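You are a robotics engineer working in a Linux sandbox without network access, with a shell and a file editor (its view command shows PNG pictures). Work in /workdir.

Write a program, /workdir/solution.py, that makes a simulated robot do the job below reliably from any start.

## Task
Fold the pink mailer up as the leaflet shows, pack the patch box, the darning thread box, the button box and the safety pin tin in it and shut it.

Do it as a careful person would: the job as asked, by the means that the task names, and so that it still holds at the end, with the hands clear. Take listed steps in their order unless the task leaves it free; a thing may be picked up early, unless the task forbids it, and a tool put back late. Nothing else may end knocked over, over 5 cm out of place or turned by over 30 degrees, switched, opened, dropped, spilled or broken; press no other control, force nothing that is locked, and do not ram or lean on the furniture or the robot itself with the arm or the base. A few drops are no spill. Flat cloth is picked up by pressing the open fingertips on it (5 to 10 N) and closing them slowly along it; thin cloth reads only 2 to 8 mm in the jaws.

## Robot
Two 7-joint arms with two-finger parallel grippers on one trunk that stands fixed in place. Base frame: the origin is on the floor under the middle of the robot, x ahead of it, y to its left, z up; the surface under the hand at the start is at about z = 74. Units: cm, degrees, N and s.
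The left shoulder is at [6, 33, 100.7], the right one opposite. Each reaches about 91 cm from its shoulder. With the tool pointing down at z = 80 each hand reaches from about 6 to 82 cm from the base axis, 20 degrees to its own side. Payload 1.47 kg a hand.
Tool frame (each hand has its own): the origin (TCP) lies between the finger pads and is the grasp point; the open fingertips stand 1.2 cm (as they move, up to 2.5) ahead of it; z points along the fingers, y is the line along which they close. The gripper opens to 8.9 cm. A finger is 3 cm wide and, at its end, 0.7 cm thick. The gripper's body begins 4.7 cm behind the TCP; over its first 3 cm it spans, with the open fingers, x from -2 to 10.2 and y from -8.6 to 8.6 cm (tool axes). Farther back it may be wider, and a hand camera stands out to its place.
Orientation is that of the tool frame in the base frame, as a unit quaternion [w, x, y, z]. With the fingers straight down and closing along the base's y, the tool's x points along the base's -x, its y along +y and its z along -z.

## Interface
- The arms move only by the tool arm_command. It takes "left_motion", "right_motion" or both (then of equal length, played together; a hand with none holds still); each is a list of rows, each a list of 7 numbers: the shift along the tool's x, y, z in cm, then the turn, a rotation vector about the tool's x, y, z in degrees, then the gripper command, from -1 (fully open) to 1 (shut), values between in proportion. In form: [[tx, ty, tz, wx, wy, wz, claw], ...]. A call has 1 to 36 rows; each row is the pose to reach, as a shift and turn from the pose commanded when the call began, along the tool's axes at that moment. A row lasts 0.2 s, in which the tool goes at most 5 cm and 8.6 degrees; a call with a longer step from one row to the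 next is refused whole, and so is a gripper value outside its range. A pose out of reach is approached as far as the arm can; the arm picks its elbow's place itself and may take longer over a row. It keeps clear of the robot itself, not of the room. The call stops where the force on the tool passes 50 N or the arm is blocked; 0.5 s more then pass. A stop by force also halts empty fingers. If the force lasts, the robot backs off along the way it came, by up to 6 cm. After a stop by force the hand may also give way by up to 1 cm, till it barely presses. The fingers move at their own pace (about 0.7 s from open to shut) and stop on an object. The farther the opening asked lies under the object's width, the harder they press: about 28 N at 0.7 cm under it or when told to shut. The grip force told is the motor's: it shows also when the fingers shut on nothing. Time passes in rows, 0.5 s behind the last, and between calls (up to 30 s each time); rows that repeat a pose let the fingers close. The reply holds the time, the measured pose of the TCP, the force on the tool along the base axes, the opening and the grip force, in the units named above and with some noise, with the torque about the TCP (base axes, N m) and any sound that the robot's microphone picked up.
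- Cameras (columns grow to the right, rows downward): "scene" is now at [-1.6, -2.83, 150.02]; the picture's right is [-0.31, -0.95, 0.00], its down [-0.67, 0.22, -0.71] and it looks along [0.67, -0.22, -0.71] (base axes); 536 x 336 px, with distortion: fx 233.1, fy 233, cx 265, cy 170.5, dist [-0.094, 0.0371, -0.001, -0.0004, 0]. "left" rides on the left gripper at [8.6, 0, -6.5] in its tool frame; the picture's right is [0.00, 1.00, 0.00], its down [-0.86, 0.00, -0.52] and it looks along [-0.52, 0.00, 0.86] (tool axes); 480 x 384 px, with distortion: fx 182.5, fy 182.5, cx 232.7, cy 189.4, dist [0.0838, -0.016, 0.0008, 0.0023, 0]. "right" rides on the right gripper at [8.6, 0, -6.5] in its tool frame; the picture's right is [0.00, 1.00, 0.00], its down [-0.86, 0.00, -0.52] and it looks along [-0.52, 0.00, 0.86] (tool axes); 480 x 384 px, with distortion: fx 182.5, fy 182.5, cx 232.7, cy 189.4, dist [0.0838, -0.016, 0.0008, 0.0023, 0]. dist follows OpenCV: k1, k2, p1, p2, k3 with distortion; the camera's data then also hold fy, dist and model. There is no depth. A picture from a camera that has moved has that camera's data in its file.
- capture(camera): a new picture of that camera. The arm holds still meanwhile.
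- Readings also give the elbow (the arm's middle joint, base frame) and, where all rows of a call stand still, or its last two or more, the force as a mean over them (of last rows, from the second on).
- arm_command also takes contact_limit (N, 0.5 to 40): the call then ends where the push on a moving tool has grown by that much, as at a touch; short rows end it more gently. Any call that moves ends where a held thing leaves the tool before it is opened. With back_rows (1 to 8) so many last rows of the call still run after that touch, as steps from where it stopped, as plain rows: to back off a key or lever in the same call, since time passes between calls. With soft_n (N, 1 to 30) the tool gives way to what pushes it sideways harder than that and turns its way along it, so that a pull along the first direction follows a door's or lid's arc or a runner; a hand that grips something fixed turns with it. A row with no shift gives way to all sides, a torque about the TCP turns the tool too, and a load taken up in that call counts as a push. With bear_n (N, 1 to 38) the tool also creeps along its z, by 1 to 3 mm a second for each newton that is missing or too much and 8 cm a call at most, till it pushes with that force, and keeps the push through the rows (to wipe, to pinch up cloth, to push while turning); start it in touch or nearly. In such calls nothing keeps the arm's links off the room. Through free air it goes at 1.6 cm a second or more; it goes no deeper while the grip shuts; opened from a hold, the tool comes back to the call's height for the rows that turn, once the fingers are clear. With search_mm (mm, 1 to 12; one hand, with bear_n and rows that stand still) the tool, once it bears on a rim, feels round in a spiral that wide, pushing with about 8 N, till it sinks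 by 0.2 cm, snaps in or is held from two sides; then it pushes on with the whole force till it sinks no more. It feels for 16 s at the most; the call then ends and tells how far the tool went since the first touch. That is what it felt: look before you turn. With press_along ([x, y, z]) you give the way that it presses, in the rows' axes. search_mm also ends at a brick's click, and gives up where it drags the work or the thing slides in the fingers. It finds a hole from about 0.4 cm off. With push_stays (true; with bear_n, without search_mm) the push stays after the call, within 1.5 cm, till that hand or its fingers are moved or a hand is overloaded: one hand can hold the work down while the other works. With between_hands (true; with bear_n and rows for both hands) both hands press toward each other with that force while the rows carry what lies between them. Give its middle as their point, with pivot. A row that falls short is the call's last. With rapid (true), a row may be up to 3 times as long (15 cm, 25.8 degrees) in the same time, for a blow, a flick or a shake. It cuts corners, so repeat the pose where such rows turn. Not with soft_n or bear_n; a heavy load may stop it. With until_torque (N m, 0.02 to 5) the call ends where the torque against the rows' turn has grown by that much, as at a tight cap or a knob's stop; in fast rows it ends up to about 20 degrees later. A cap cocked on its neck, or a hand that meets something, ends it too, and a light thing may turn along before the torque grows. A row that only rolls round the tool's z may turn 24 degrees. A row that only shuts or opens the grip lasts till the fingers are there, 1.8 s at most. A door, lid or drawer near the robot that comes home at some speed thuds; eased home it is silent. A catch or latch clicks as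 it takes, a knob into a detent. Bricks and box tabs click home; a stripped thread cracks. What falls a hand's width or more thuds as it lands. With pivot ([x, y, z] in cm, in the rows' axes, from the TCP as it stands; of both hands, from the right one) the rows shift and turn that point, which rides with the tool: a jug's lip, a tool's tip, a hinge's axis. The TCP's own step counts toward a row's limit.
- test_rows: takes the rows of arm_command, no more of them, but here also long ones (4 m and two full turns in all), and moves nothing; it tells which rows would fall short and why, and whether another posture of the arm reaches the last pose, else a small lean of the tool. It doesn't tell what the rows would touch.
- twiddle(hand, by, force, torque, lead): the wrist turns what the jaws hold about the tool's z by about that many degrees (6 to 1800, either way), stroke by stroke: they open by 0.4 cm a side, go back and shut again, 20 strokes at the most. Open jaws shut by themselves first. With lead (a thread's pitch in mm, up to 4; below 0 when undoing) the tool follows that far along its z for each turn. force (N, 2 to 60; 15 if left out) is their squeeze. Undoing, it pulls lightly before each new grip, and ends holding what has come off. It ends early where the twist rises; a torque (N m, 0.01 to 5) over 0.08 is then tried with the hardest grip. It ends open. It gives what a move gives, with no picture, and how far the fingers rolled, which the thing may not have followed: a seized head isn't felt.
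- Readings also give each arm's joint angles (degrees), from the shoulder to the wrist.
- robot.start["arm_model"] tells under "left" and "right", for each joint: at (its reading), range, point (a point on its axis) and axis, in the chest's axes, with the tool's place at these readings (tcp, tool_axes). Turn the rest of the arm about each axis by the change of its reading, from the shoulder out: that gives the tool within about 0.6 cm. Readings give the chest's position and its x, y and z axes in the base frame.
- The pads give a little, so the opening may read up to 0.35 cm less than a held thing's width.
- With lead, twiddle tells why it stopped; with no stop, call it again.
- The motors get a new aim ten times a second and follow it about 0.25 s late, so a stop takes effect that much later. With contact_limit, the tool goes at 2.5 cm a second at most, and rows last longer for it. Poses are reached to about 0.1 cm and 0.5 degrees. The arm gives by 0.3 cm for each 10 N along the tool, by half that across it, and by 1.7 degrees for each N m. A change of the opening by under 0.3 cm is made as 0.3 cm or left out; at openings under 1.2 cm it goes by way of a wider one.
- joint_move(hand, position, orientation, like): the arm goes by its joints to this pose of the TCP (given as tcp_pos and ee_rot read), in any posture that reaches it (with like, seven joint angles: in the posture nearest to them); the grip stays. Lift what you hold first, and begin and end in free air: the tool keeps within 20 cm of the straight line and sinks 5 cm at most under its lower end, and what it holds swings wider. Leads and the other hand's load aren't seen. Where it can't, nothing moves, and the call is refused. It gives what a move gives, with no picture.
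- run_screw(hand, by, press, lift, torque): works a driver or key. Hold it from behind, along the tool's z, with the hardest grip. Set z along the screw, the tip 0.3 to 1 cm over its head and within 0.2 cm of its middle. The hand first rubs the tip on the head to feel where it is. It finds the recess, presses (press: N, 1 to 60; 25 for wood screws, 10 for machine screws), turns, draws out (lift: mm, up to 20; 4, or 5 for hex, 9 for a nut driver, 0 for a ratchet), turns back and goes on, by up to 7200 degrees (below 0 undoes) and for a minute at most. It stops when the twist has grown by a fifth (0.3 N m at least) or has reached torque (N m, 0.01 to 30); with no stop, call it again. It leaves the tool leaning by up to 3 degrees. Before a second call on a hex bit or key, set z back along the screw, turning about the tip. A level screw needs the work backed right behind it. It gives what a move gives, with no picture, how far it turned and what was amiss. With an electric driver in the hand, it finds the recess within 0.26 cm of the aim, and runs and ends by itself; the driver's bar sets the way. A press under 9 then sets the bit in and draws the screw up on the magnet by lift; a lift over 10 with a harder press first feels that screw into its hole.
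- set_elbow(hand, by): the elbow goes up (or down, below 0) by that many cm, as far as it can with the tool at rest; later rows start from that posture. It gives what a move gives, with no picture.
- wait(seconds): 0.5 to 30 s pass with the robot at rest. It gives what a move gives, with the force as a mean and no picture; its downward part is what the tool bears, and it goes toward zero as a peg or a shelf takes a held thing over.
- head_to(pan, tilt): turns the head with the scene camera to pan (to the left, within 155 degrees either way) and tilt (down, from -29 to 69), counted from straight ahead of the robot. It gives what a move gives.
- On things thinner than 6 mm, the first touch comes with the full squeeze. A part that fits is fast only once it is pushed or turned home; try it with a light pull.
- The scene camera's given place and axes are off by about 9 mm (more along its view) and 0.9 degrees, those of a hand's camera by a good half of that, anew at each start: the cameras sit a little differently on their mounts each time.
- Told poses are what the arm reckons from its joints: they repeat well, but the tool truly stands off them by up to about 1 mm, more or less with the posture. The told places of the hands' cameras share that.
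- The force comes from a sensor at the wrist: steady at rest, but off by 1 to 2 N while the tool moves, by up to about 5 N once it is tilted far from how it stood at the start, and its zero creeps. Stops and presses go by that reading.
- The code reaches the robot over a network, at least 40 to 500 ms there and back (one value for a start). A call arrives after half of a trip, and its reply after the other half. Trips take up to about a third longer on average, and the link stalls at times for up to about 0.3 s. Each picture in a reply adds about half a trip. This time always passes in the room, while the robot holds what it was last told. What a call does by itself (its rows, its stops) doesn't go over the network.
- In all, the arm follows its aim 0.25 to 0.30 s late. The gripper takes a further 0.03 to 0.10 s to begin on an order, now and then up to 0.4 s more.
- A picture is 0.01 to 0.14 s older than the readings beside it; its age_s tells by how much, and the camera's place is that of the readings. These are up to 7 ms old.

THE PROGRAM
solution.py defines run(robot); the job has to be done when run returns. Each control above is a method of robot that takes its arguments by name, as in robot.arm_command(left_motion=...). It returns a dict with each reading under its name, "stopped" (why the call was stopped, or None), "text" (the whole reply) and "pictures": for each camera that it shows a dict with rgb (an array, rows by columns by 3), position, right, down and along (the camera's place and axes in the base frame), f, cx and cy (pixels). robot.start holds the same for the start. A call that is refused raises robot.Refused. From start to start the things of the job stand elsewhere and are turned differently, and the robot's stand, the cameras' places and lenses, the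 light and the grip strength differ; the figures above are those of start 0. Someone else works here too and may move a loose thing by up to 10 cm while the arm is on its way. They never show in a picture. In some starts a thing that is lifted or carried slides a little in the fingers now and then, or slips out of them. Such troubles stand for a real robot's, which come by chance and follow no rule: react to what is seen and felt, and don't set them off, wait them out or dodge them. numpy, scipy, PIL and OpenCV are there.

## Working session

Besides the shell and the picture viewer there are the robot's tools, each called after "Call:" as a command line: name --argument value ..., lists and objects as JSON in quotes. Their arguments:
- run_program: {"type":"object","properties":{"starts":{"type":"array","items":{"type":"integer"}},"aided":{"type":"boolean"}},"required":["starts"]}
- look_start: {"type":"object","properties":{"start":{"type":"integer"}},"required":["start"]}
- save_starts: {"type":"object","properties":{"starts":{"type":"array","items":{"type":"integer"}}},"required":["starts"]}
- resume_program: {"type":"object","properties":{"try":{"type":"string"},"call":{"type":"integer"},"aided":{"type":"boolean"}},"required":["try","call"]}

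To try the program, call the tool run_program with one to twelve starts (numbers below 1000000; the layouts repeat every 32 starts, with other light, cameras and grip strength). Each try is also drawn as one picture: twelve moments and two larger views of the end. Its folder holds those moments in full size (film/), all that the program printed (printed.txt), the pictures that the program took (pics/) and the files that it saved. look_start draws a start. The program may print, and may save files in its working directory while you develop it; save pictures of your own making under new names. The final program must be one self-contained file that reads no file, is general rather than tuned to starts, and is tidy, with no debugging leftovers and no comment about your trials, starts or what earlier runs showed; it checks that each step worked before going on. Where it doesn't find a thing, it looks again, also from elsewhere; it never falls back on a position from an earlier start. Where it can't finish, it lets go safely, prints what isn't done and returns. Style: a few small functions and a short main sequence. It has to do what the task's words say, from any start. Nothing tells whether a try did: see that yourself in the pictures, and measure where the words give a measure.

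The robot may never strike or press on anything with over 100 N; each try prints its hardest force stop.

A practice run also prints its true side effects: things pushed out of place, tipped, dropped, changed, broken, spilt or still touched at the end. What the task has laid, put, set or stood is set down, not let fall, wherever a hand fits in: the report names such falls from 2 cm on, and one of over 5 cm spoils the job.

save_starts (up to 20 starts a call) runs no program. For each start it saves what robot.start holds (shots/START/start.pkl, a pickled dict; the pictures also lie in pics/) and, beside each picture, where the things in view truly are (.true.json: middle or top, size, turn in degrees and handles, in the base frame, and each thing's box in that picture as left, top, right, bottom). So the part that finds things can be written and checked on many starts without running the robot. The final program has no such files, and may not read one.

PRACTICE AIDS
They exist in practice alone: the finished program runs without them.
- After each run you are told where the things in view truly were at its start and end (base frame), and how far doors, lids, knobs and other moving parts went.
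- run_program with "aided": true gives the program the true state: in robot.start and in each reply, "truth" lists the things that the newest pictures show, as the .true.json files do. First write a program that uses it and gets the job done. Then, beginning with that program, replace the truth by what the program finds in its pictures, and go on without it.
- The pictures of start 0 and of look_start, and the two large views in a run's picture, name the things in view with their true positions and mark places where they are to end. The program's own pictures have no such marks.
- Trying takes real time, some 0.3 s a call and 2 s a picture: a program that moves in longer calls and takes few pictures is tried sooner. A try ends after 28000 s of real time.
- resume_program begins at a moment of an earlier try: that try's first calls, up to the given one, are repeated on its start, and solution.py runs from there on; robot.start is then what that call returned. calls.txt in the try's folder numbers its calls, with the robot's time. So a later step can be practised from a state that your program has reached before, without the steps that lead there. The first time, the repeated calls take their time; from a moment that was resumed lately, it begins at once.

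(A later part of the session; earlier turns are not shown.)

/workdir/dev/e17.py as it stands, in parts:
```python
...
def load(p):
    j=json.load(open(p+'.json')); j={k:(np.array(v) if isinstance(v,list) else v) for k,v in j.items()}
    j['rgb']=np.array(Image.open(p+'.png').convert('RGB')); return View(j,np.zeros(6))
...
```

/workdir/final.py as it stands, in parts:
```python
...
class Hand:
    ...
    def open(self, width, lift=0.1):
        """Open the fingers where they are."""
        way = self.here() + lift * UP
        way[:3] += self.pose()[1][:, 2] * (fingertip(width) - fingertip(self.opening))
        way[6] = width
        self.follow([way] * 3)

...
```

View /workdir/montage_107.png

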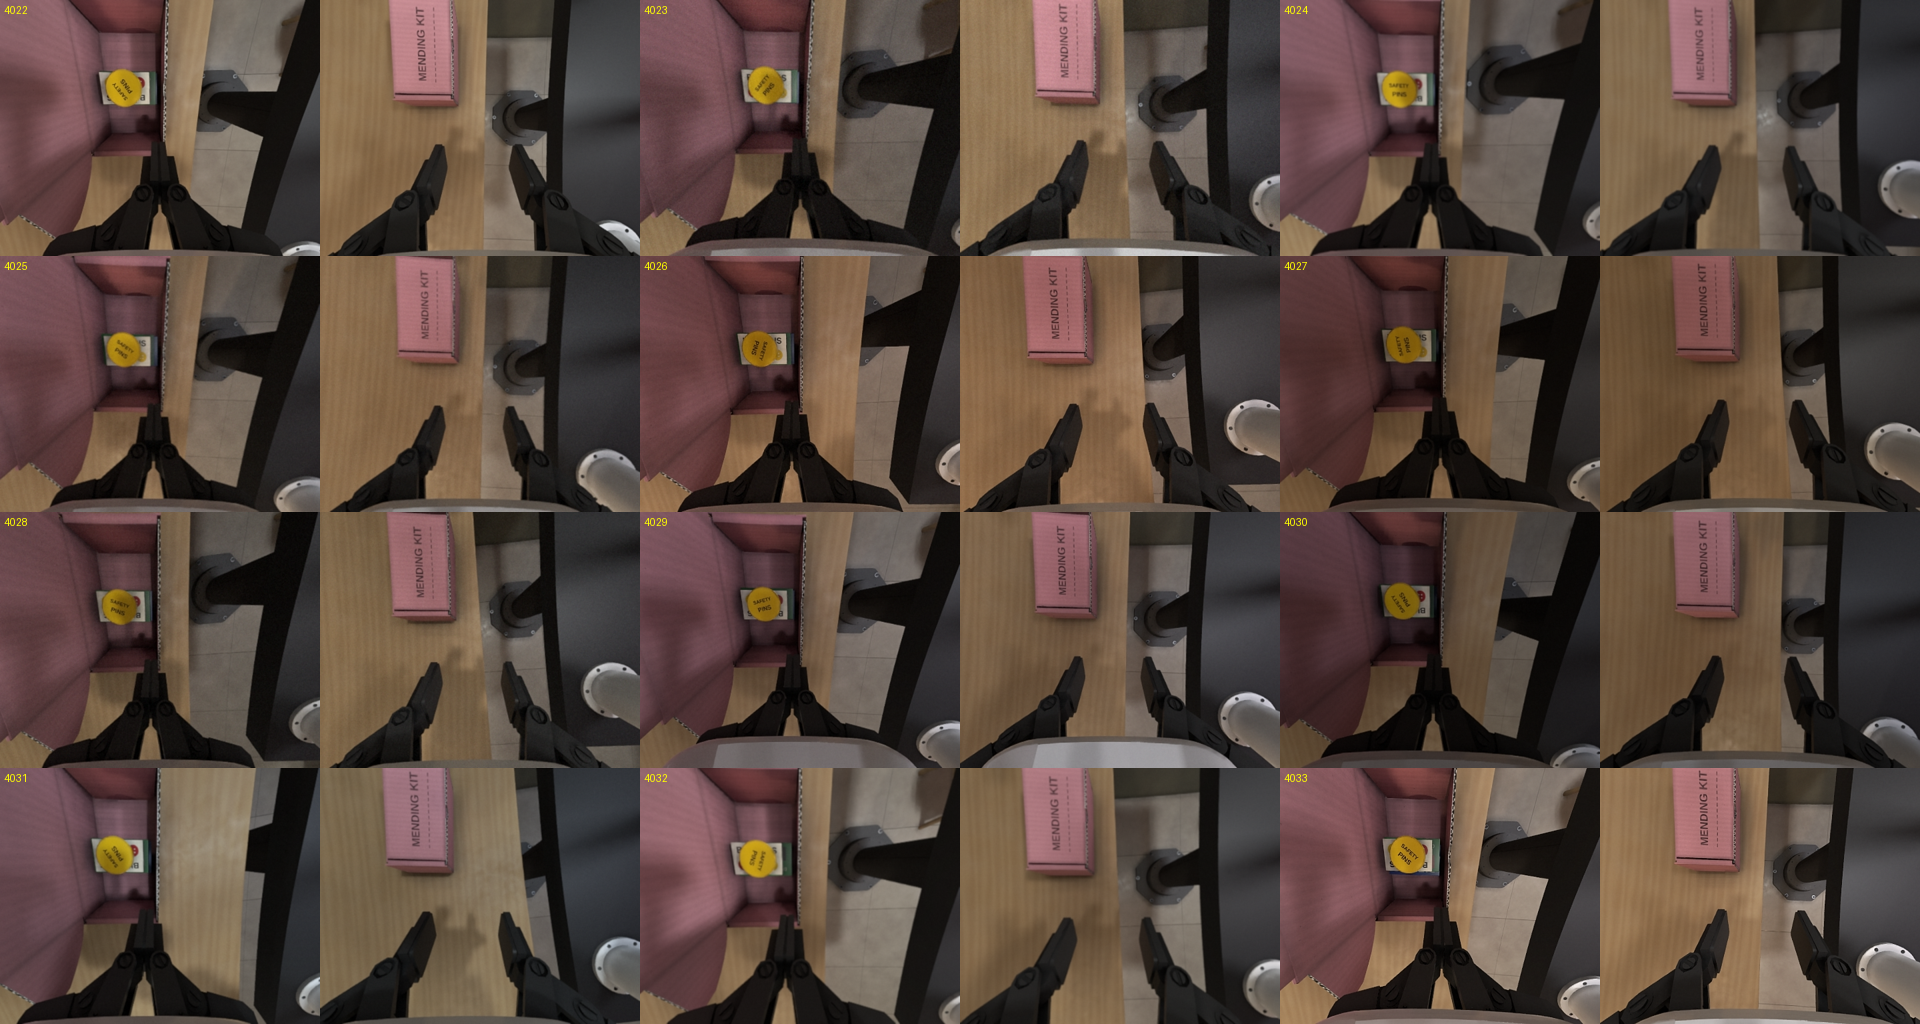

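View /workdir/runs/107_start4033/film.png

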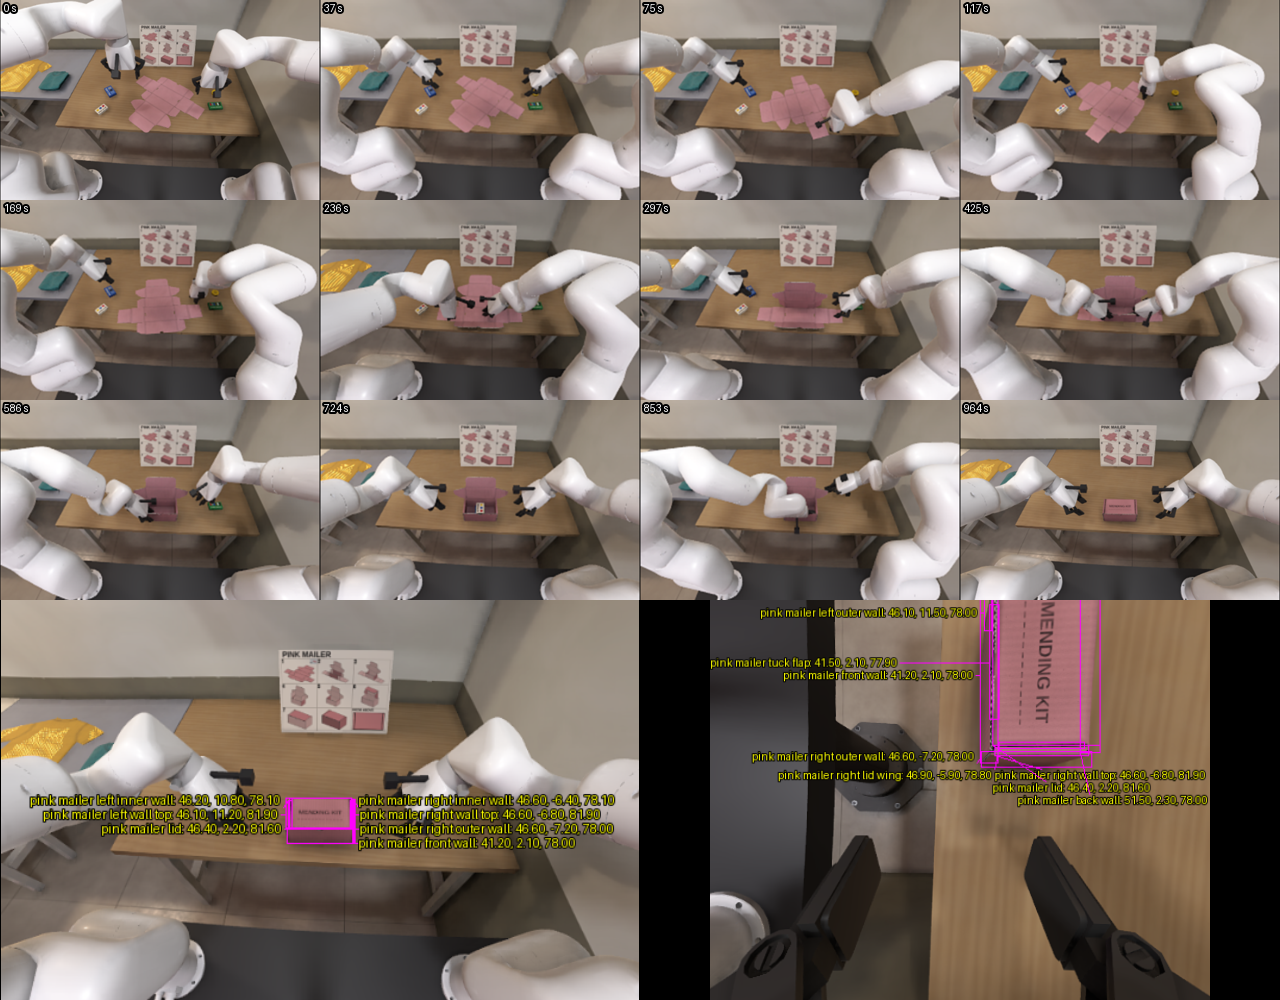

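```bash
cd /workdir && ls runs/107_start4033 && cat runs/107_start4033/printed.txt && grep -n -i -E "left the tool|thud|slip" runs/107_start4033/calls.txt | cut -c1-300; sed -n 1,3p runs/107_start4033/calls.txt | cut -c1-300
```

```text
calls.txt
film
film.png
pics
printed.txt
solution.py
An item slipped out of the fingers.
An item slipped out of the fingers.
Trouble trying to pack the safety pin tin: it is not in the box.
The mailer is folded, packed and shut.
1 0.1 s capture
2 3.1 s joint_move
3 5.9 s joint_move
```

```bash
cd /workdir && cat > dev/tops.py <<'EOF'
import sys,glob,json,os
import numpy as np
from PIL import Image, ImageDraw
r=glob.glob(f'runs/{sys.argv[1]}')[0]
js=sorted(glob.glob(r+'/pics/*_left.json'),key=lambda p:int(os.path.basename(p).split('_')[0]))
ds=[(j,json.load(open(j))) for j in js]
ref=np.array(ds[-1][1]['along'])
last=[(j,d) for j,d in ds if np.dot(ref,d['along'])<0.985][-1]
tops=[j for j,d in ds if np.dot(last[1]['along'],d['along'])>0.998 and np.linalg.norm(np.array(d['position'])-last[1]['position'])<3]
im=Image.new('RGB',(300*5,300*((len(tops)+4)//5)))
for k,j in enumerate(tops):
    t=Image.open(j[:-5]+'.png').crop((90,30,290,230)).resize((300,300))
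    ImageDraw.Draw(t).text((4,4),os.path.basename(j),fill='yellow')
    im.paste(t,(300*(k%5),300*(k//5)))
im.save('tops.png')
EOF
python3 dev/tops.py 107_start4033; sed -n 315,440p runs/107_start4033/calls.txt | awk '{printf "%s:%s:%s  ", $1,$2,$4} END {print ""}'
```

```text
315:632.8:arm_command  316:635.8:arm_command  317:635.8:capture  318:638.1:joint_move  319:640.5:arm_command  320:640.6:capture  321:642.3:arm_command  322:642.3:capture  323:645.2:arm_command  324:645.3:capture  325:646.6:arm_command  326:648.4:arm_command  327:650.2:arm_command  328:651.6:arm_command  329:654.7:arm_command  330:656.7:arm_command  331:660.5:arm_command  332:662.1:arm_command  333:663.7:arm_command  334:665.1:arm_command  335:668.2:arm_command  336:669.6:joint_move  337:669.7:capture  338:669.7:capture  339:672.2:arm_command  340:672.3:capture  341:673.9:arm_command  342:674.0:capture  343:674.0:capture  344:676.5:arm_command  345:676.6:capture  346:678.2:arm_command  347:681.0:arm_command  348:681.0:capture  349:683.2:joint_move  350:685.7:arm_command  351:685.8:capture  352:687.2:arm_command  353:687.3:capture  354:690.2:arm_command  355:690.2:capture  356:691.5:arm_command  357:693.3:arm_command  358:695.4:arm_command  359:696.8:arm_command  360:701.5:arm_command  361:703.5:arm_command  362:706.5:arm_command  363:708.3:arm_command  364:709.9:arm_command  365:711.0:arm_command  366:714.2:arm_command  367:715.5:joint_move  368:715.5:capture  369:715.6:capture  370:718.1:arm_command  371:718.1:capture  372:719.7:arm_command  373:719.8:capture  374:719.9:capture  375:722.4:arm_command  376:722.4:capture  377:724.0:arm_command  378:726.8:arm_command  379:726.9:capture  380:729.0:joint_move  381:732.0:arm_command  382:732.0:capture  383:733.7:arm_command  384:733.8:capture  385:736.6:arm_command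  386:736.6:capture  387:738.0:arm_command  388:739.8:arm_command  389:741.6:arm_command  390:742.9:arm_command  391:745.0:arm_command  392:747.0:arm_command  393:748.0:arm_command  394:749.9:joint_move  395:750.0:capture  396:750.0:capture  397:752.6:arm_command  398:752.6:capture  399:754.2:arm_command  400:754.3:capture  401:754.4:capture  402:754.5:capture  403:754.6:capture  404:757.1:arm_command  405:757.2:capture  406:758.8:arm_command  407:761.5:arm_command  408:761.6:capture  409:763.7:joint_move  410:766.1:arm_command  411:766.2:capture  412:767.6:arm_command  413:767.7:capture  414:770.6:arm_command  415:770.6:capture  416:772.0:arm_command  417:773.8:arm_command  418:775.8:arm_command  419:777.1:arm_command  420:780.5:arm_command  421:782.5:arm_command  422:784.9:arm_command  423:786.7:arm_command  424:788.3:arm_command  425:789.5:arm_command  426:792.7:arm_command  427:794.0:joint_move  428:794.1:capture  429:794.2:capture  430:796.7:arm_command  431:796.7:capture  432:798.3:arm_command  433:802.7:arm_command  434:803.8:arm_command  435:805.9:arm_command  436:807.5:arm_command  437:813.9:arm_command  438:819.1:arm_command  439:822.6:wait  440:826.0:arm_command  
```

View /workdir/tops.png

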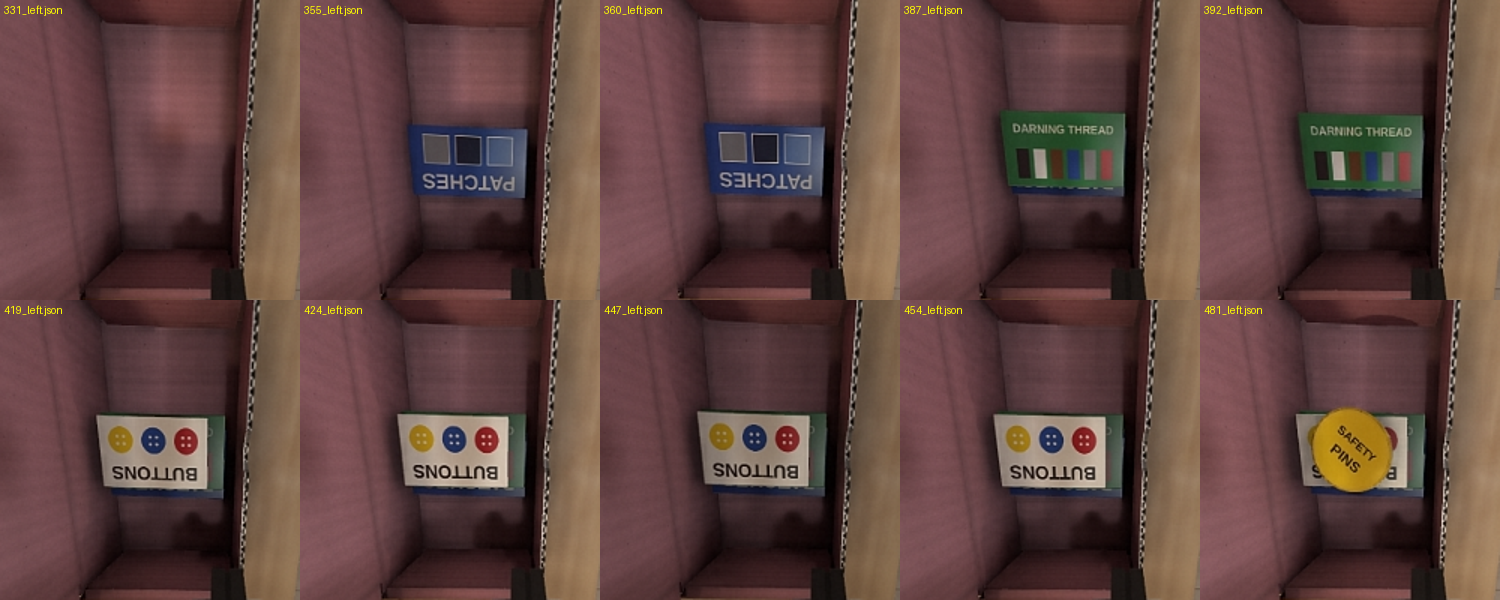

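```bash
cd /workdir && sed -n 284,312p runs/107_start4033/calls.txt | awk '{printf "%s:%s:%s  ", $1,$2,$4} END {print ""}'; cmp solution.py final_v6.py && echo same
```

```text
284:590.6:capture  285:593.2:arm_command  286:593.2:capture  287:594.8:arm_command  288:597.6:arm_command  289:597.6:capture  290:599.8:joint_move  291:603.3:arm_command  292:603.4:capture  293:605.1:arm_command  294:605.1:capture  295:608.0:arm_command  296:608.1:capture  297:609.4:arm_command  298:611.2:arm_command  299:612.9:arm_command  300:614.3:arm_command  301:616.3:arm_command  302:618.3:arm_command  303:619.2:arm_command  304:623.0:arm_command  305:624.3:joint_move  306:624.3:capture  307:624.4:capture  308:626.9:arm_command  309:626.9:capture  310:628.5:arm_command  311:628.6:capture  312:628.7:capture  
same
```

Call:
run_program --starts '[4034,4035,4036,4037,4038,4039,4040,4041,4042,4043,4044,4045]'

```text
start 4034: the program ran to its end; ended at 975 s after 436 calls; force stops 0; side effects: none; picture: runs/108_start4034/film.png
truly, at the start (base frame, cm): pink mailer middle [46.8, 0.0, 74.1], turned -90.0 degrees; patch box middle [52.3, 34.4, 74.8], turned 44.0 degrees; pink mailer inside top [47.2, 0.0, 74.3], turned -90.0 degrees; darning thread box middle [45.9, -35.9, 74.8], turned -141.0 degrees; button box middle [41.7, 39.8, 74.8], turned 61.0 degrees; safety pin tin middle [55.7, -36.3, 74.8], turned -67.0 degrees; pink mailer left back ear middle [55.6, 11.3, 74.1], turned to 0.0 degrees (shut 90.0, open 0.0); pink mailer left lid wing middle [64.5, 11.1, 74.1], turned to 0.0 degrees (shut 90.0, open 0.0); pink mailer left inner wall middle [46.8, 21.5, 74.1], turned to 0.0 degrees (shut 90.0, open 0.0); pink mailer left wall top middle [46.8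, 17.4, 74.1], turned to 0.0 degrees (shut 90.0, open 0.0); pink mailer left outer wall middle [46.8, 13.2, 74.1], turned to -0.0 degrees (shut 90.0, open 0.0); pink mailer right outer wall middle [46.8, -13.2, 74.1], turned to -0.0 degrees (shut 90.0, open 0.0); pink mailer right wall top middle [46.8, -17.4, 74.1], turned to 0.0 degrees (shut 90.0, open 0.0); pink mailer right front ear middle [38.0, -11.3, 74.1], turned to -0.0 degrees (shut 90.0, open 0.0); pink mailer right inner wall middle [46.8, -21.5, 74.1], turned to 0.0 degrees (shut 90.0, open 0.0); pink mailer right back ear middle [55.7, -11.3, 74.1], turned to 0.0 degrees (shut 90.0, open 0.0)
truly, at the end (base frame, cm): pink mailer right wall top middle [46.7, -9.4, 81.9], turned to 87.6 degrees (shut 90.0, open 0.0); pink mailer left wall top middle [47.9, 8.6, 81.9], turned to 87.3 degrees (shut 90.0, open 0.0); pink mailer right outer wall middle [46.7, -9.7, 78.0], turned to 89.7 degrees (shut 90.0, open 0.0); pink mailer right lid wing middle [47.1, -8.5, 78.8], turned to 91.7 degrees (shut 90.0, open 0.0); pink mailer right inner wall middle [46.8, -9.0, 78.1], turned to 91.9 degrees (shut 90.0, open 0.0); pink mailer left outer wall middle [48.0, 8.9, 78.0], turned to 89.7 degrees (shut 90.0, open 0.0); pink mailer left lid wing middle [48.2, 7.6, 78.8], turned to 92.6 degrees (shut 90.0, open 0.0); pink mailer left inner wall middle [47.9, 8.2, 78.1], turned to 92.1 degrees (shut 90.0, open 0.0); pink mailer lid middle [47.4, -0.4, 81.6], turned to 91.4 degrees (shut 90.0, open 0.0); pink mailer front wall middle [42.2, 0.0, 78.0], turned to 89.3 degrees (shut 90.0, open 0.0); pink mailer tuck flap middle [42.5, -0.1, 77.9], turned to 88.3 degrees (shut 90.0, open 0.0); pink mailer back wall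 middle [52.4, -0.7, 78.0], turned to 91.0 degrees (shut 90.0, open 0.0)
truly, parts that move: pink mailer left back ear turns from 90 (shut) to 0 (open) degrees: 0 at the start, -68.5 to 144.1 on the way, 89.5 at the end; pink mailer left lid wing turns from 90 (shut) to 0 (open) degrees: 0 at the start, 0 to 160 on the way, 92.6 at the end; pink mailer left inner wall turns from 90 (shut) to 0 (open) degrees: 0 at the start, 0 to 110.5 on the way, 92.1 at the end; pink mailer left wall top turns from 90 (shut) to 0 (open) degrees: 0 at the start, 0 to 95 on the way, 87.3 at the end; pink mailer left outer wall turns from 90 (shut) to 0 (open) degrees: -0 at the start, -0 to 90.3 on the way, 89.7 at the end; pink mailer right outer wall turns from 90 (shut) to 0 (open) degrees: -0 at the start, -0 to 90.3 on the way, 89.7 at the end; pink mailer right wall top turns from 90 (shut) to 0 (open) degrees: 0 at the start, -0.9 to 98.1 on the way, 87.6 at the end; pink mailer right front ear turns from 90 (shut) to 0 (open) degrees: -0 at the start, -23.7 to 147.5 on the way, 89.5 at the end
An item slipped out of the fingers.
Trouble trying to pack the darning thread box: it is not in the box.
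The mailer is folded, packed and shut.

start 4035: the program ran to its end; ended at 947 s after 464 calls; force stops 0; side effects: none; picture: runs/108_start4035/film.png
truly, at the start (base frame, cm): pink mailer middle [53.9, -9.6, 74.1], turned -84.0 degrees; patch box middle [63.3, 21.2, 74.8], turned -162.0 degrees; pink mailer inside top [54.3, -9.6, 74.3], turned -84.0 degrees; darning thread box middle [49.1, -47.8, 74.8], turned -81.0 degrees; button box middle [49.5, 24.4, 74.8], turned -76.0 degrees; safety pin tin middle [61.0, -50.3, 74.8], turned -165.0 degrees; pink mailer left inner wall middle [51.6, 11.7, 74.1], turned to 0.0 degrees (shut 90.0, open 0.0); pink mailer left wall top middle [52.0, 7.7, 74.1], turned to 0.0 degrees (shut 90.0, open 0.0); pink mailer left front ear middle [43.9, 0.6, 74.1], turned to -0.0 degrees (shut 90.0, open 0.0); pink mailer left outer wall middle [52.5, 3.5, 74.1], turned to -0.0 degrees (shut 90.0, open 0.0); pink mailer right inner wall middle [56.1, -31.0, 74.1], turned to 0.0 degrees (shut 90.0, open 0.0); pink mailer right wall top middle [55.7, -26.9, 74.1], turned to 0.0 degrees (shut 90.0, open 0.0); pink mailer left back ear middle [61.5, 2.5, 74.1], turned to 0.0 degrees (shut 90.0, open 0.0); pink mailer front wall middle [45.0, -10.6, 74.1], turned to 0.0 degrees (shut 90.0, open 0.0); pink mailer right front ear middle [46.3, -21.8, 74.1], turned to -0.0 degrees (shut 90.0, open 0.0); pink mailer right outer wall middle [55.3, -22.8, 74.1], turned to -0.0 degrees (shut 90.0, open 0.0)
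truly, at the end (base frame, cm): pink mailer right wall top middle [44.6, -22.4, 81.9], turned to 88.8 degrees (shut 90.0, open 0.0); pink mailer left wall top middle [45.6, -4.3, 81.9], turned to 87.3 degrees (shut 90.0, open 0.0); pink mailer right outer wall middle [44.6, -22.7, 78.0], turned to 89.7 degrees (shut 90.0, open 0.0); pink mailer right lid wing middle [44.9, -21.5, 78.8], turned to 91.2 degrees (shut 90.0, open 0.0); pink mailer right inner wall middle [44.6, -22.0, 78.1], turned to 90.7 degrees (shut 90.0, open 0.0); pink mailer left outer wall middle [45.6, -4.0, 78.0], turned to 89.7 degrees (shut 90.0, open 0.0); pink mailer left lid wing middle [45.8, -5.3, 78.8], turned to 91.6 degrees (shut 90.0, open 0.0); pink mailer left inner wall middle [45.6, -4.7, 78.1], turned to 92.1 degrees (shut 90.0, open 0.0); pink mailer lid middle [45.1, -13.4, 81.6], turned to 91.5 degrees (shut 90.0, open 0.0); pink mailer front wall middle [39.9, -13.1, 78.0], turned to 89.3 degrees (shut 90.0, open 0.0); pink mailer tuck flap middle [40.2, -13.1, 77.9], turned to 88.2 degrees (shut 90.0, open 0.0); pink mailer back wall middle [50.2, -13.6, 78.0], turned to 91.0 degrees (shut 90.0, open 0.0)
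truly, parts that move: pink mailer left inner wall turns from 90 (shut) to 0 (open) degrees: 0 at the start, 0 to 109.2 on the way, 92.1 at the end; pink mailer left wall top turns from 90 (shut) to 0 (open) degrees: 0 at the start, 0 to 97.8 on the way, 87.3 at the end; pink mailer left front ear turns from 90 (shut) to 0 (open) degrees: -0 at the start, -24.8 to 152.1 on the way, 89.5 at the end; pink mailer left outer wall turns from 90 (shut) to 0 (open) degrees: -0 at the start, -0 to 90.3 on the way, 89.7 at the end; pink mailer right inner wall turns from 90 (shut) to 0 (open) degrees: 0 at the start, 0 to 107.9 on the way, 90.7 at the end; pink mailer right wall top turns from 90 (shut) to 0 (open) degrees: 0 at the start, -0.8 to 97.9 on the way, 88.8 at the end; pink mailer left back ear turns from 90 (shut) to 0 (open) degrees: 0 at the start, -70.2 to 147.6 on the way, 89.5 at the end; pink mailer front wall turns from 90 (shut) to 0 (open) degrees: 0 at the start, -0.1 to 147.2 on the way, 89.3 at the end
An item slipped out of the fingers.
Trouble trying to pack the button box: it is not in the box.
The mailer is folded, packed and shut.

start 4036: the program ran to its end; ended at 866 s after 438 calls; force stops 0; side effects: none; picture: runs/108_start4036/film.png
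truly, at the start (base frame, cm): pink mailer middle [51.7, 6.6, 74.1], turned -80.0 degrees; patch box middle [62.3, 30.4, 74.8], turned -113.0 degrees; pink mailer inside top [52.1, 6.7, 74.3], turned -80.0 degrees; darning thread box middle [47.5, -36.4, 74.8], turned -23.0 degrees; button box middle [49.6, 39.9, 74.8], turned -171.0 degrees; safety pin tin middle [63.5, -31.8, 74.8], turned 85.0 degrees; pink mailer left front ear middle [41.1, 16.2, 74.1], turned to -0.0 degrees (shut 90.0, open 0.0); pink mailer left wall top middle [48.8, 23.8, 74.1], turned to 0.0 degrees (shut 90.0, open 0.0); pink mailer left inner wall middle [48.1, 27.8, 74.1], turned to 0.0 degrees (shut 90.0, open 0.0); pink mailer left outer wall middle [49.5, 19.6, 74.1], turned to -0.0 degrees (shut 90.0, open 0.0); pink mailer right front ear middle [44.9, -6.0, 74.1], turned to -0.0 degrees (shut 90.0, open 0.0); pink mailer right inner wall middle [55.4, -14.5, 74.1], turned to 0.0 degrees (shut 90.0, open 0.0); pink mailer right wall top middle [54.7, -10.5, 74.1], turned to 0.0 degrees (shut 90.0, open 0.0); pink mailer right outer wall middle [54.0, -6.4, 74.1], turned to -0.0 degrees (shut 90.0, open 0.0); pink mailer front wall middle [42.9, 5.1, 74.1], turned to -0.0 degrees (shut 90.0, open 0.0); pink mailer left back ear middle [58.5, 19.2, 74.1], turned to 0.0 degrees (shut 90.0, open 0.0)
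truly, at the end (base frame, cm): pink mailer right wall top middle [45.7, -10.3, 81.9], turned to 89.3 degrees (shut 90.0, open 0.0); pink mailer left wall top middle [46.1, 7.7, 81.9], turned to 88.0 degrees (shut 90.0, open 0.0); pink mailer right outer wall middle [45.7, -10.7, 78.0], turned to 89.7 degrees (shut 90.0, open 0.0); pink mailer right lid wing middle [46.0, -9.5, 78.8], turned to 91.5 degrees (shut 90.0, open 0.0); pink mailer right inner wall middle [45.8, -10.0, 78.1], turned to 90.2 degrees (shut 90.0, open 0.0); pink mailer left outer wall middle [46.1, 8.0, 78.0], turned to 89.7 degrees (shut 90.0, open 0.0); pink mailer left lid wing middle [46.4, 6.8, 78.8], turned to 91.4 degrees (shut 90.0, open 0.0); pink mailer left inner wall middle [46.1, 7.3, 78.1], turned to 91.5 degrees (shut 90.0, open 0.0); pink mailer lid middle [46.0, -1.3, 81.6], turned to 91.5 degrees (shut 90.0, open 0.0); pink mailer front wall middle [40.7, -1.2, 78.0], turned to 89.3 degrees (shut 90.0, open 0.0); pink mailer tuck flap middle [41.0, -1.2, 77.9], turned to 88.2 degrees (shut 90.0, open 0.0); pink mailer back wall middle [51.0, -1.4, 78.0], turned to 91.0 degrees (shut 90.0, open 0.0)
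truly, parts that move: pink mailer left front ear turns from 90 (shut) to 0 (open) degrees: -0 at the start, -24.4 to 147.7 on the way, 89.5 at the end; pink mailer left wall top turns from 90 (shut) to 0 (open) degrees: 0 at the start, 0 to 96.9 on the way, 88 at the end; pink mailer left inner wall turns from 90 (shut) to 0 (open) degrees: 0 at the start, 0 to 109.9 on the way, 91.5 at the end; pink mailer left outer wall turns from 90 (shut) to 0 (open) degrees: -0 at the start, -0 to 90.3 on the way, 89.7 at the end; pink mailer right front ear turns from 90 (shut) to 0 (open) degrees: -0 at the start, -24.4 to 148.5 on the way, 89.5 at the end; pink mailer right inner wall turns from 90 (shut) to 0 (open) degrees: 0 at the start, 0 to 109.1 on the way, 90.2 at the end; pink mailer right wall top turns from 90 (shut) to 0 (open) degrees: 0 at the start, -0.9 to 97.9 on the way, 89.3 at the end; pink mailer right outer wall turns from 90 (shut) to 0 (open) degrees: -0 at the start, -0 to 90.3 on the way, 89.7 at the end
The mailer is folded, packed and shut.

start 4037: the program ran to its end; ended at 865 s after 416 calls; force stops 0; side effects: none; picture: runs/108_start4037/film.png
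truly, at the start (base frame, cm): pink mailer middle [46.8, -1.0, 74.1], turned -95.0 degrees; patch box middle [59.3, 31.0, 74.8], turned 140.0 degrees; pink mailer inside top [47.2, -1.1, 74.3], turned -95.0 degrees; darning thread box middle [43.5, -33.8, 74.8], turned -55.0 degrees; button box middle [47.7, 31.1, 74.8], turned 89.0 degrees; safety pin tin middle [54.9, -31.3, 74.8], turned -40.0 degrees; pink mailer right inner wall middle [45.0, -22.4, 74.1], turned to 0.0 degrees (shut 90.0, open 0.0); pink mailer right wall top middle [45.4, -18.4, 74.1], turned to 0.0 degrees (shut 90.0, open 0.0); pink mailer right back ear middle [54.7, -13.0, 74.1], turned to 0.0 degrees (shut 90.0, open 0.0); pink mailer right outer wall middle [45.7, -14.2, 74.1], turned to -0.0 degrees (shut 90.0, open 0.0); pink mailer right lid wing middle [63.5, -13.5, 74.1], turned to 0.0 degrees (shut 90.0, open 0.0); pink mailer left wall top middle [48.2, 16.3, 74.1], turned to 0.0 degrees (shut 90.0, open 0.0); pink mailer left inner wall middle [48.6, 20.4, 74.1], turned to 0.0 degrees (shut 90.0, open 0.0); pink mailer left outer wall middle [47.9, 12.1, 74.1], turned to -0.0 degrees (shut 90.0, open 0.0); pink mailer left front ear middle [38.9, 10.9, 74.1], turned to -0.0 degrees (shut 90.0, open 0.0); pink mailer right front ear middle [37.0, -11.5, 74.1], turned to -0.0 degrees (shut 90.0, open 0.0)
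truly, at the end (base frame, cm): pink mailer right wall top middle [44.7, -10.7, 81.9], turned to 88.4 degrees (shut 90.0, open 0.0); pink mailer left wall top middle [45.8, 7.3, 81.9], turned to 88.2 degrees (shut 90.0, open 0.0); pink mailer right outer wall middle [44.7, -11.0, 78.0], turned to 89.7 degrees (shut 90.0, open 0.0); pink mailer right lid wing middle [45.1, -9.8, 78.8], turned to 93.1 degrees (shut 90.0, open 0.0); pink mailer right inner wall middle [44.8, -10.3, 78.1], turned to 91.1 degrees (shut 90.0, open 0.0); pink mailer left outer wall middle [45.8, 7.6, 78.0], turned to 89.7 degrees (shut 90.0, open 0.0); pink mailer left lid wing middle [46.0, 6.3, 78.8], turned to 93.0 degrees (shut 90.0, open 0.0); pink mailer lid middle [45.3, -1.7, 81.6], turned to 91.5 degrees (shut 90.0, open 0.0); pink mailer front wall middle [40.1, -1.4, 78.0], turned to 89.3 degrees (shut 90.0, open 0.0); pink mailer tuck flap middle [40.4, -1.4, 77.9], turned to 88.2 degrees (shut 90.0, open 0.0); pink mailer back wall middle [50.4, -2.0, 78.0], turned to 91.0 degrees (shut 90.0, open 0.0)
truly, parts that move: pink mailer right inner wall turns from 90 (shut) to 0 (open) degrees: 0 at the start, 0 to 110.4 on the way, 91.1 at the end; pink mailer right wall top turns from 90 (shut) to 0 (open) degrees: 0 at the start, -0.9 to 98.1 on the way, 88.4 at the end; pink mailer right back ear turns from 90 (shut) to 0 (open) degrees: 0 at the start, -57.9 to 147.4 on the way, 89.5 at the end; pink mailer right outer wall turns from 90 (shut) to 0 (open) degrees: -0 at the start, -0 to 90.3 on the way, 89.7 at the end; pink mailer right lid wing turns from 90 (shut) to 0 (open) degrees: 0 at the start, 0 to 161.8 on the way, 93.1 at the end; pink mailer left wall top turns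 from 90 (shut) to 0 (open) degrees: 0 at the start, 0 to 97.1 on the way, 88.2 at the end; pink mailer left inner wall turns from 90 (shut) to 0 (open) degrees: 0 at the start, 0 to 109.2 on the way, 91.3 at the end; pink mailer left outer wall turns from 90 (shut) to 0 (open) degrees: -0 at the start, -0 to 90.3 on the way, 89.7 at the end
The mailer is folded, packed and shut.

start 4038: the program ran to its end; ended at 849 s after 427 calls; force stops 0; side effects: none; picture: runs/108_start4038/film.png
truly, at the start (base frame, cm): pink mailer middle [51.8, -10.0, 74.1], turned -90.0 degrees; patch box middle [62.0, 20.5, 74.8], turned 78.0 degrees; pink mailer inside top [52.2, -10.0, 74.3], turned -90.0 degrees; darning thread box middle [51.5, -51.9, 74.8], turned 149.0 degrees; button box middle [51.7, 23.3, 74.8], turned 98.0 degrees; safety pin tin middle [62.6, -38.9, 74.8], turned 93.0 degrees; pink mailer left front ear middle [42.9, 1.3, 74.1], turned to -0.0 degrees (shut 90.0, open 0.0); pink mailer right front ear middle [43.0, -21.3, 74.1], turned to -0.0 degrees (shut 90.0, open 0.0); pink mailer left inner wall middle [51.8, 11.5, 74.1], turned to 0.0 degrees (shut 90.0, open 0.0); pink mailer left wall top middle [51.8, 7.4, 74.1], turned to 0.0 degrees (shut 90.0, open 0.0); pink mailer right outer wall middle [51.8, -23.2, 74.1], turned to -0.0 degrees (shut 90.0, open 0.0); pink mailer left outer wall middle [51.8, 3.2, 74.1], turned to -0.0 degrees (shut 90.0, open 0.0); pink mailer right wall top middle [51.8, -27.4, 74.1], turned to 0.0 degrees (shut 90.0, open 0.0); pink mailer front wall middle [42.8, -10.0, 74.1], turned to -0.0 degrees (shut 90.0, open 0.0); pink mailer right inner wall middle [51.8, -31.5, 74.1], turned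 to 0.0 degrees (shut 90.0, open 0.0); pink mailer right back ear middle [60.7, -21.3, 74.1], turned to 0.0 degrees (shut 90.0, open 0.0)
truly, at the end (base frame, cm): pink mailer right wall top middle [47.6, -20.3, 81.9], turned to 88.4 degrees (shut 90.0, open 0.0); pink mailer left wall top middle [47.3, -2.3, 81.9], turned to 86.9 degrees (shut 90.0, open 0.0); pink mailer right outer wall middle [47.6, -20.7, 78.0], turned to 89.7 degrees (shut 90.0, open 0.0); pink mailer right lid wing middle [47.8, -19.4, 78.8], turned to 91.5 degrees (shut 90.0, open 0.0); pink mailer left outer wall middle [47.2, -2.0, 78.0], turned to 89.7 degrees (shut 90.0, open 0.0); pink mailer left lid wing middle [47.5, -3.3, 78.8], turned to 92.5 degrees (shut 90.0, open 0.0); pink mailer left inner wall middle [47.3, -2.7, 78.1], turned to 92.6 degrees (shut 90.0, open 0.0); pink mailer lid middle [47.4, -11.3, 81.6], turned to 91.5 degrees (shut 90.0, open 0.0); pink mailer front wall middle [42.2, -11.4, 78.0], turned to 89.3 degrees (shut 90.0, open 0.0); pink mailer tuck flap middle [42.5, -11.4, 77.9], turned to 88.2 degrees (shut 90.0, open 0.0); pink mailer back wall middle [52.5, -11.2, 78.0], turned to 91.0 degrees (shut 90.0, open 0.0)
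truly, parts that move: pink mailer left front ear turns from 90 (shut) to 0 (open) degrees: -0 at the start, -25.4 to 147.1 on the way, 89.5 at the end; pink mailer right front ear turns from 90 (shut) to 0 (open) degrees: -0 at the start, -25.4 to 150.1 on the way, 89.5 at the end; pink mailer left inner wall turns from 90 (shut) to 0 (open) degrees: 0 at the start, 0 to 109.8 on the way, 92.6 at the end; pink mailer left wall top turns from 90 (shut) to 0 (open) degrees: 0 at the start, 0 to 93.5 on the way, 86.9 at the end; pink mailer right outer wall turns from 90 (shut) to 0 (open) degrees: -0 at the start, -0 to 90 on the way, 89.7 at the end; pink mailer left outer wall turns from 90 (shut) to 0 (open) degrees: -0 at the start, -0 to 90.3 on the way, 89.7 at the end; pink mailer right wall top turns from 90 (shut) to 0 (open) degrees: 0 at the start, -0.9 to 98 on the way, 88.4 at the end; pink mailer front wall turns from 90 (shut) to 0 (open) degrees: -0 at the start, -0.6 to 147.5 on the way, 89.3 at the end
The mailer is folded, packed and shut.

start 4039: the program ran to its end; ended at 829 s after 421 calls; force stops 0; side effects: none; picture: runs/108_start4039/film.png
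truly, at the start (base frame, cm): pink mailer middle [56.8, 2.1, 74.1], turned -89.0 degrees; patch box middle [67.0, 30.9, 74.8], turned 92.0 degrees; pink mailer inside top [57.2, 2.1, 74.3], turned -89.0 degrees; darning thread box middle [57.6, -36.7, 74.8], turned 86.0 degrees; button box middle [55.1, 35.6, 74.8], turned 15.0 degrees; safety pin tin middle [68.9, -39.7, 74.8], turned 98.0 degrees; pink mailer left front ear middle [47.8, 13.3, 74.1], turned to -0.0 degrees (shut 90.0, open 0.0); pink mailer front wall middle [47.8, 2.0, 74.1], turned to -0.0 degrees (shut 90.0, open 0.0); pink mailer left outer wall middle [56.6, 15.3, 74.1], turned to -0.0 degrees (shut 90.0, open 0.0); pink mailer left wall top middle [56.6, 19.5, 74.1], turned to 0.0 degrees (shut 90.0, open 0.0); pink mailer left inner wall middle [56.5, 23.6, 74.1], turned to 0.0 degrees (shut 90.0, open 0.0); pink mailer left back ear middle [65.5, 13.5, 74.1], turned to 0.0 degrees (shut 90.0, open 0.0); pink mailer right front ear middle [48.0, -9.3, 74.1], turned to -0.0 degrees (shut 90.0, open 0.0); pink mailer back wall middle [65.8, 2.2, 74.1], turned to -0.0 degrees (shut 90.0, open 0.0); pink mailer right inner wall middle [57.0, -19.4, 74.1], turned to 0.0 degrees (shut 90.0, open 0.0); pink mailer right wall top middle [56.9, -15.3, 74.1], turned to 0.0 degrees (shut 90.0, open 0.0)
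truly, at the end (base frame, cm): pink mailer right wall top middle [51.6, -11.6, 81.9], turned to 89.4 degrees (shut 90.0, open 0.0); pink mailer left wall top middle [52.6, 6.4, 81.9], turned to 89.9 degrees (shut 90.0, open 0.0); pink mailer left front ear middle [49.7, 6.5, 77.9], turned to 89.5 degrees (shut 90.0, open 0.0); pink mailer right outer wall middle [51.6, -12.0, 78.0], turned to 89.7 degrees (shut 90.0, open 0.0); pink mailer right lid wing middle [51.9, -10.8, 78.8], turned to 90.4 degrees (shut 90.0, open 0.0); pink mailer left outer wall middle [52.6, 6.7, 78.0], turned to 89.7 degrees (shut 90.0, open 0.0); pink mailer left lid wing middle [52.8, 5.5, 78.8], turned to 91.8 degrees (shut 90.0, open 0.0); pink mailer lid middle [52.1, -2.6, 81.6], turned to 91.4 degrees (shut 90.0, open 0.0); pink mailer front wall middle [46.9, -2.3, 78.0], turned to 89.3 degrees (shut 90.0, open 0.0); pink mailer tuck flap middle [47.2, -2.3, 77.9], turned to 88.3 degrees (shut 90.0, open 0.0); pink mailer back wall middle [57.2, -2.9, 78.0], turned to 91.0 degrees (shut 90.0, open 0.0)
truly, parts that move: pink mailer left front ear turns from 90 (shut) to 0 (open) degrees: -0 at the start, -27.2 to 151.8 on the way, 89.5 at the end; pink mailer front wall turns from 90 (shut) to 0 (open) degrees: -0 at the start, -0.1 to 148 on the way, 89.3 at the end; pink mailer left outer wall turns from 90 (shut) to 0 (open) degrees: -0 at the start, -0 to 90.3 on the way, 89.7 at the end; pink mailer left wall top turns from 90 (shut) to 0 (open) degrees: 0 at the start, 0 to 97 on the way, 89.9 at the end; pink mailer left inner wall turns from 90 (shut) to 0 (open) degrees: 0 at the start, 0 to 109.9 on the way, 89.6 at the end; pink mailer left back ear turns from 90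 (shut) to 0 (open) degrees: 0 at the start, -68.9 to 146.1 on the way, 89.5 at the end; pink mailer right front ear turns from 90 (shut) to 0 (open) degrees: -0 at the start, -27.2 to 147.2 on the way, 89.5 at the end; pink mailer back wall turns from 90 (shut) to 0 (open) degrees: -0 at the start, -0 to 159.9 on the way, 91 at the end
The mailer is folded, packed and shut.

start 4040: the program ran to its end; ended at 825 s after 424 calls; force stops 0; side effects: none; picture: runs/108_start4040/film.png
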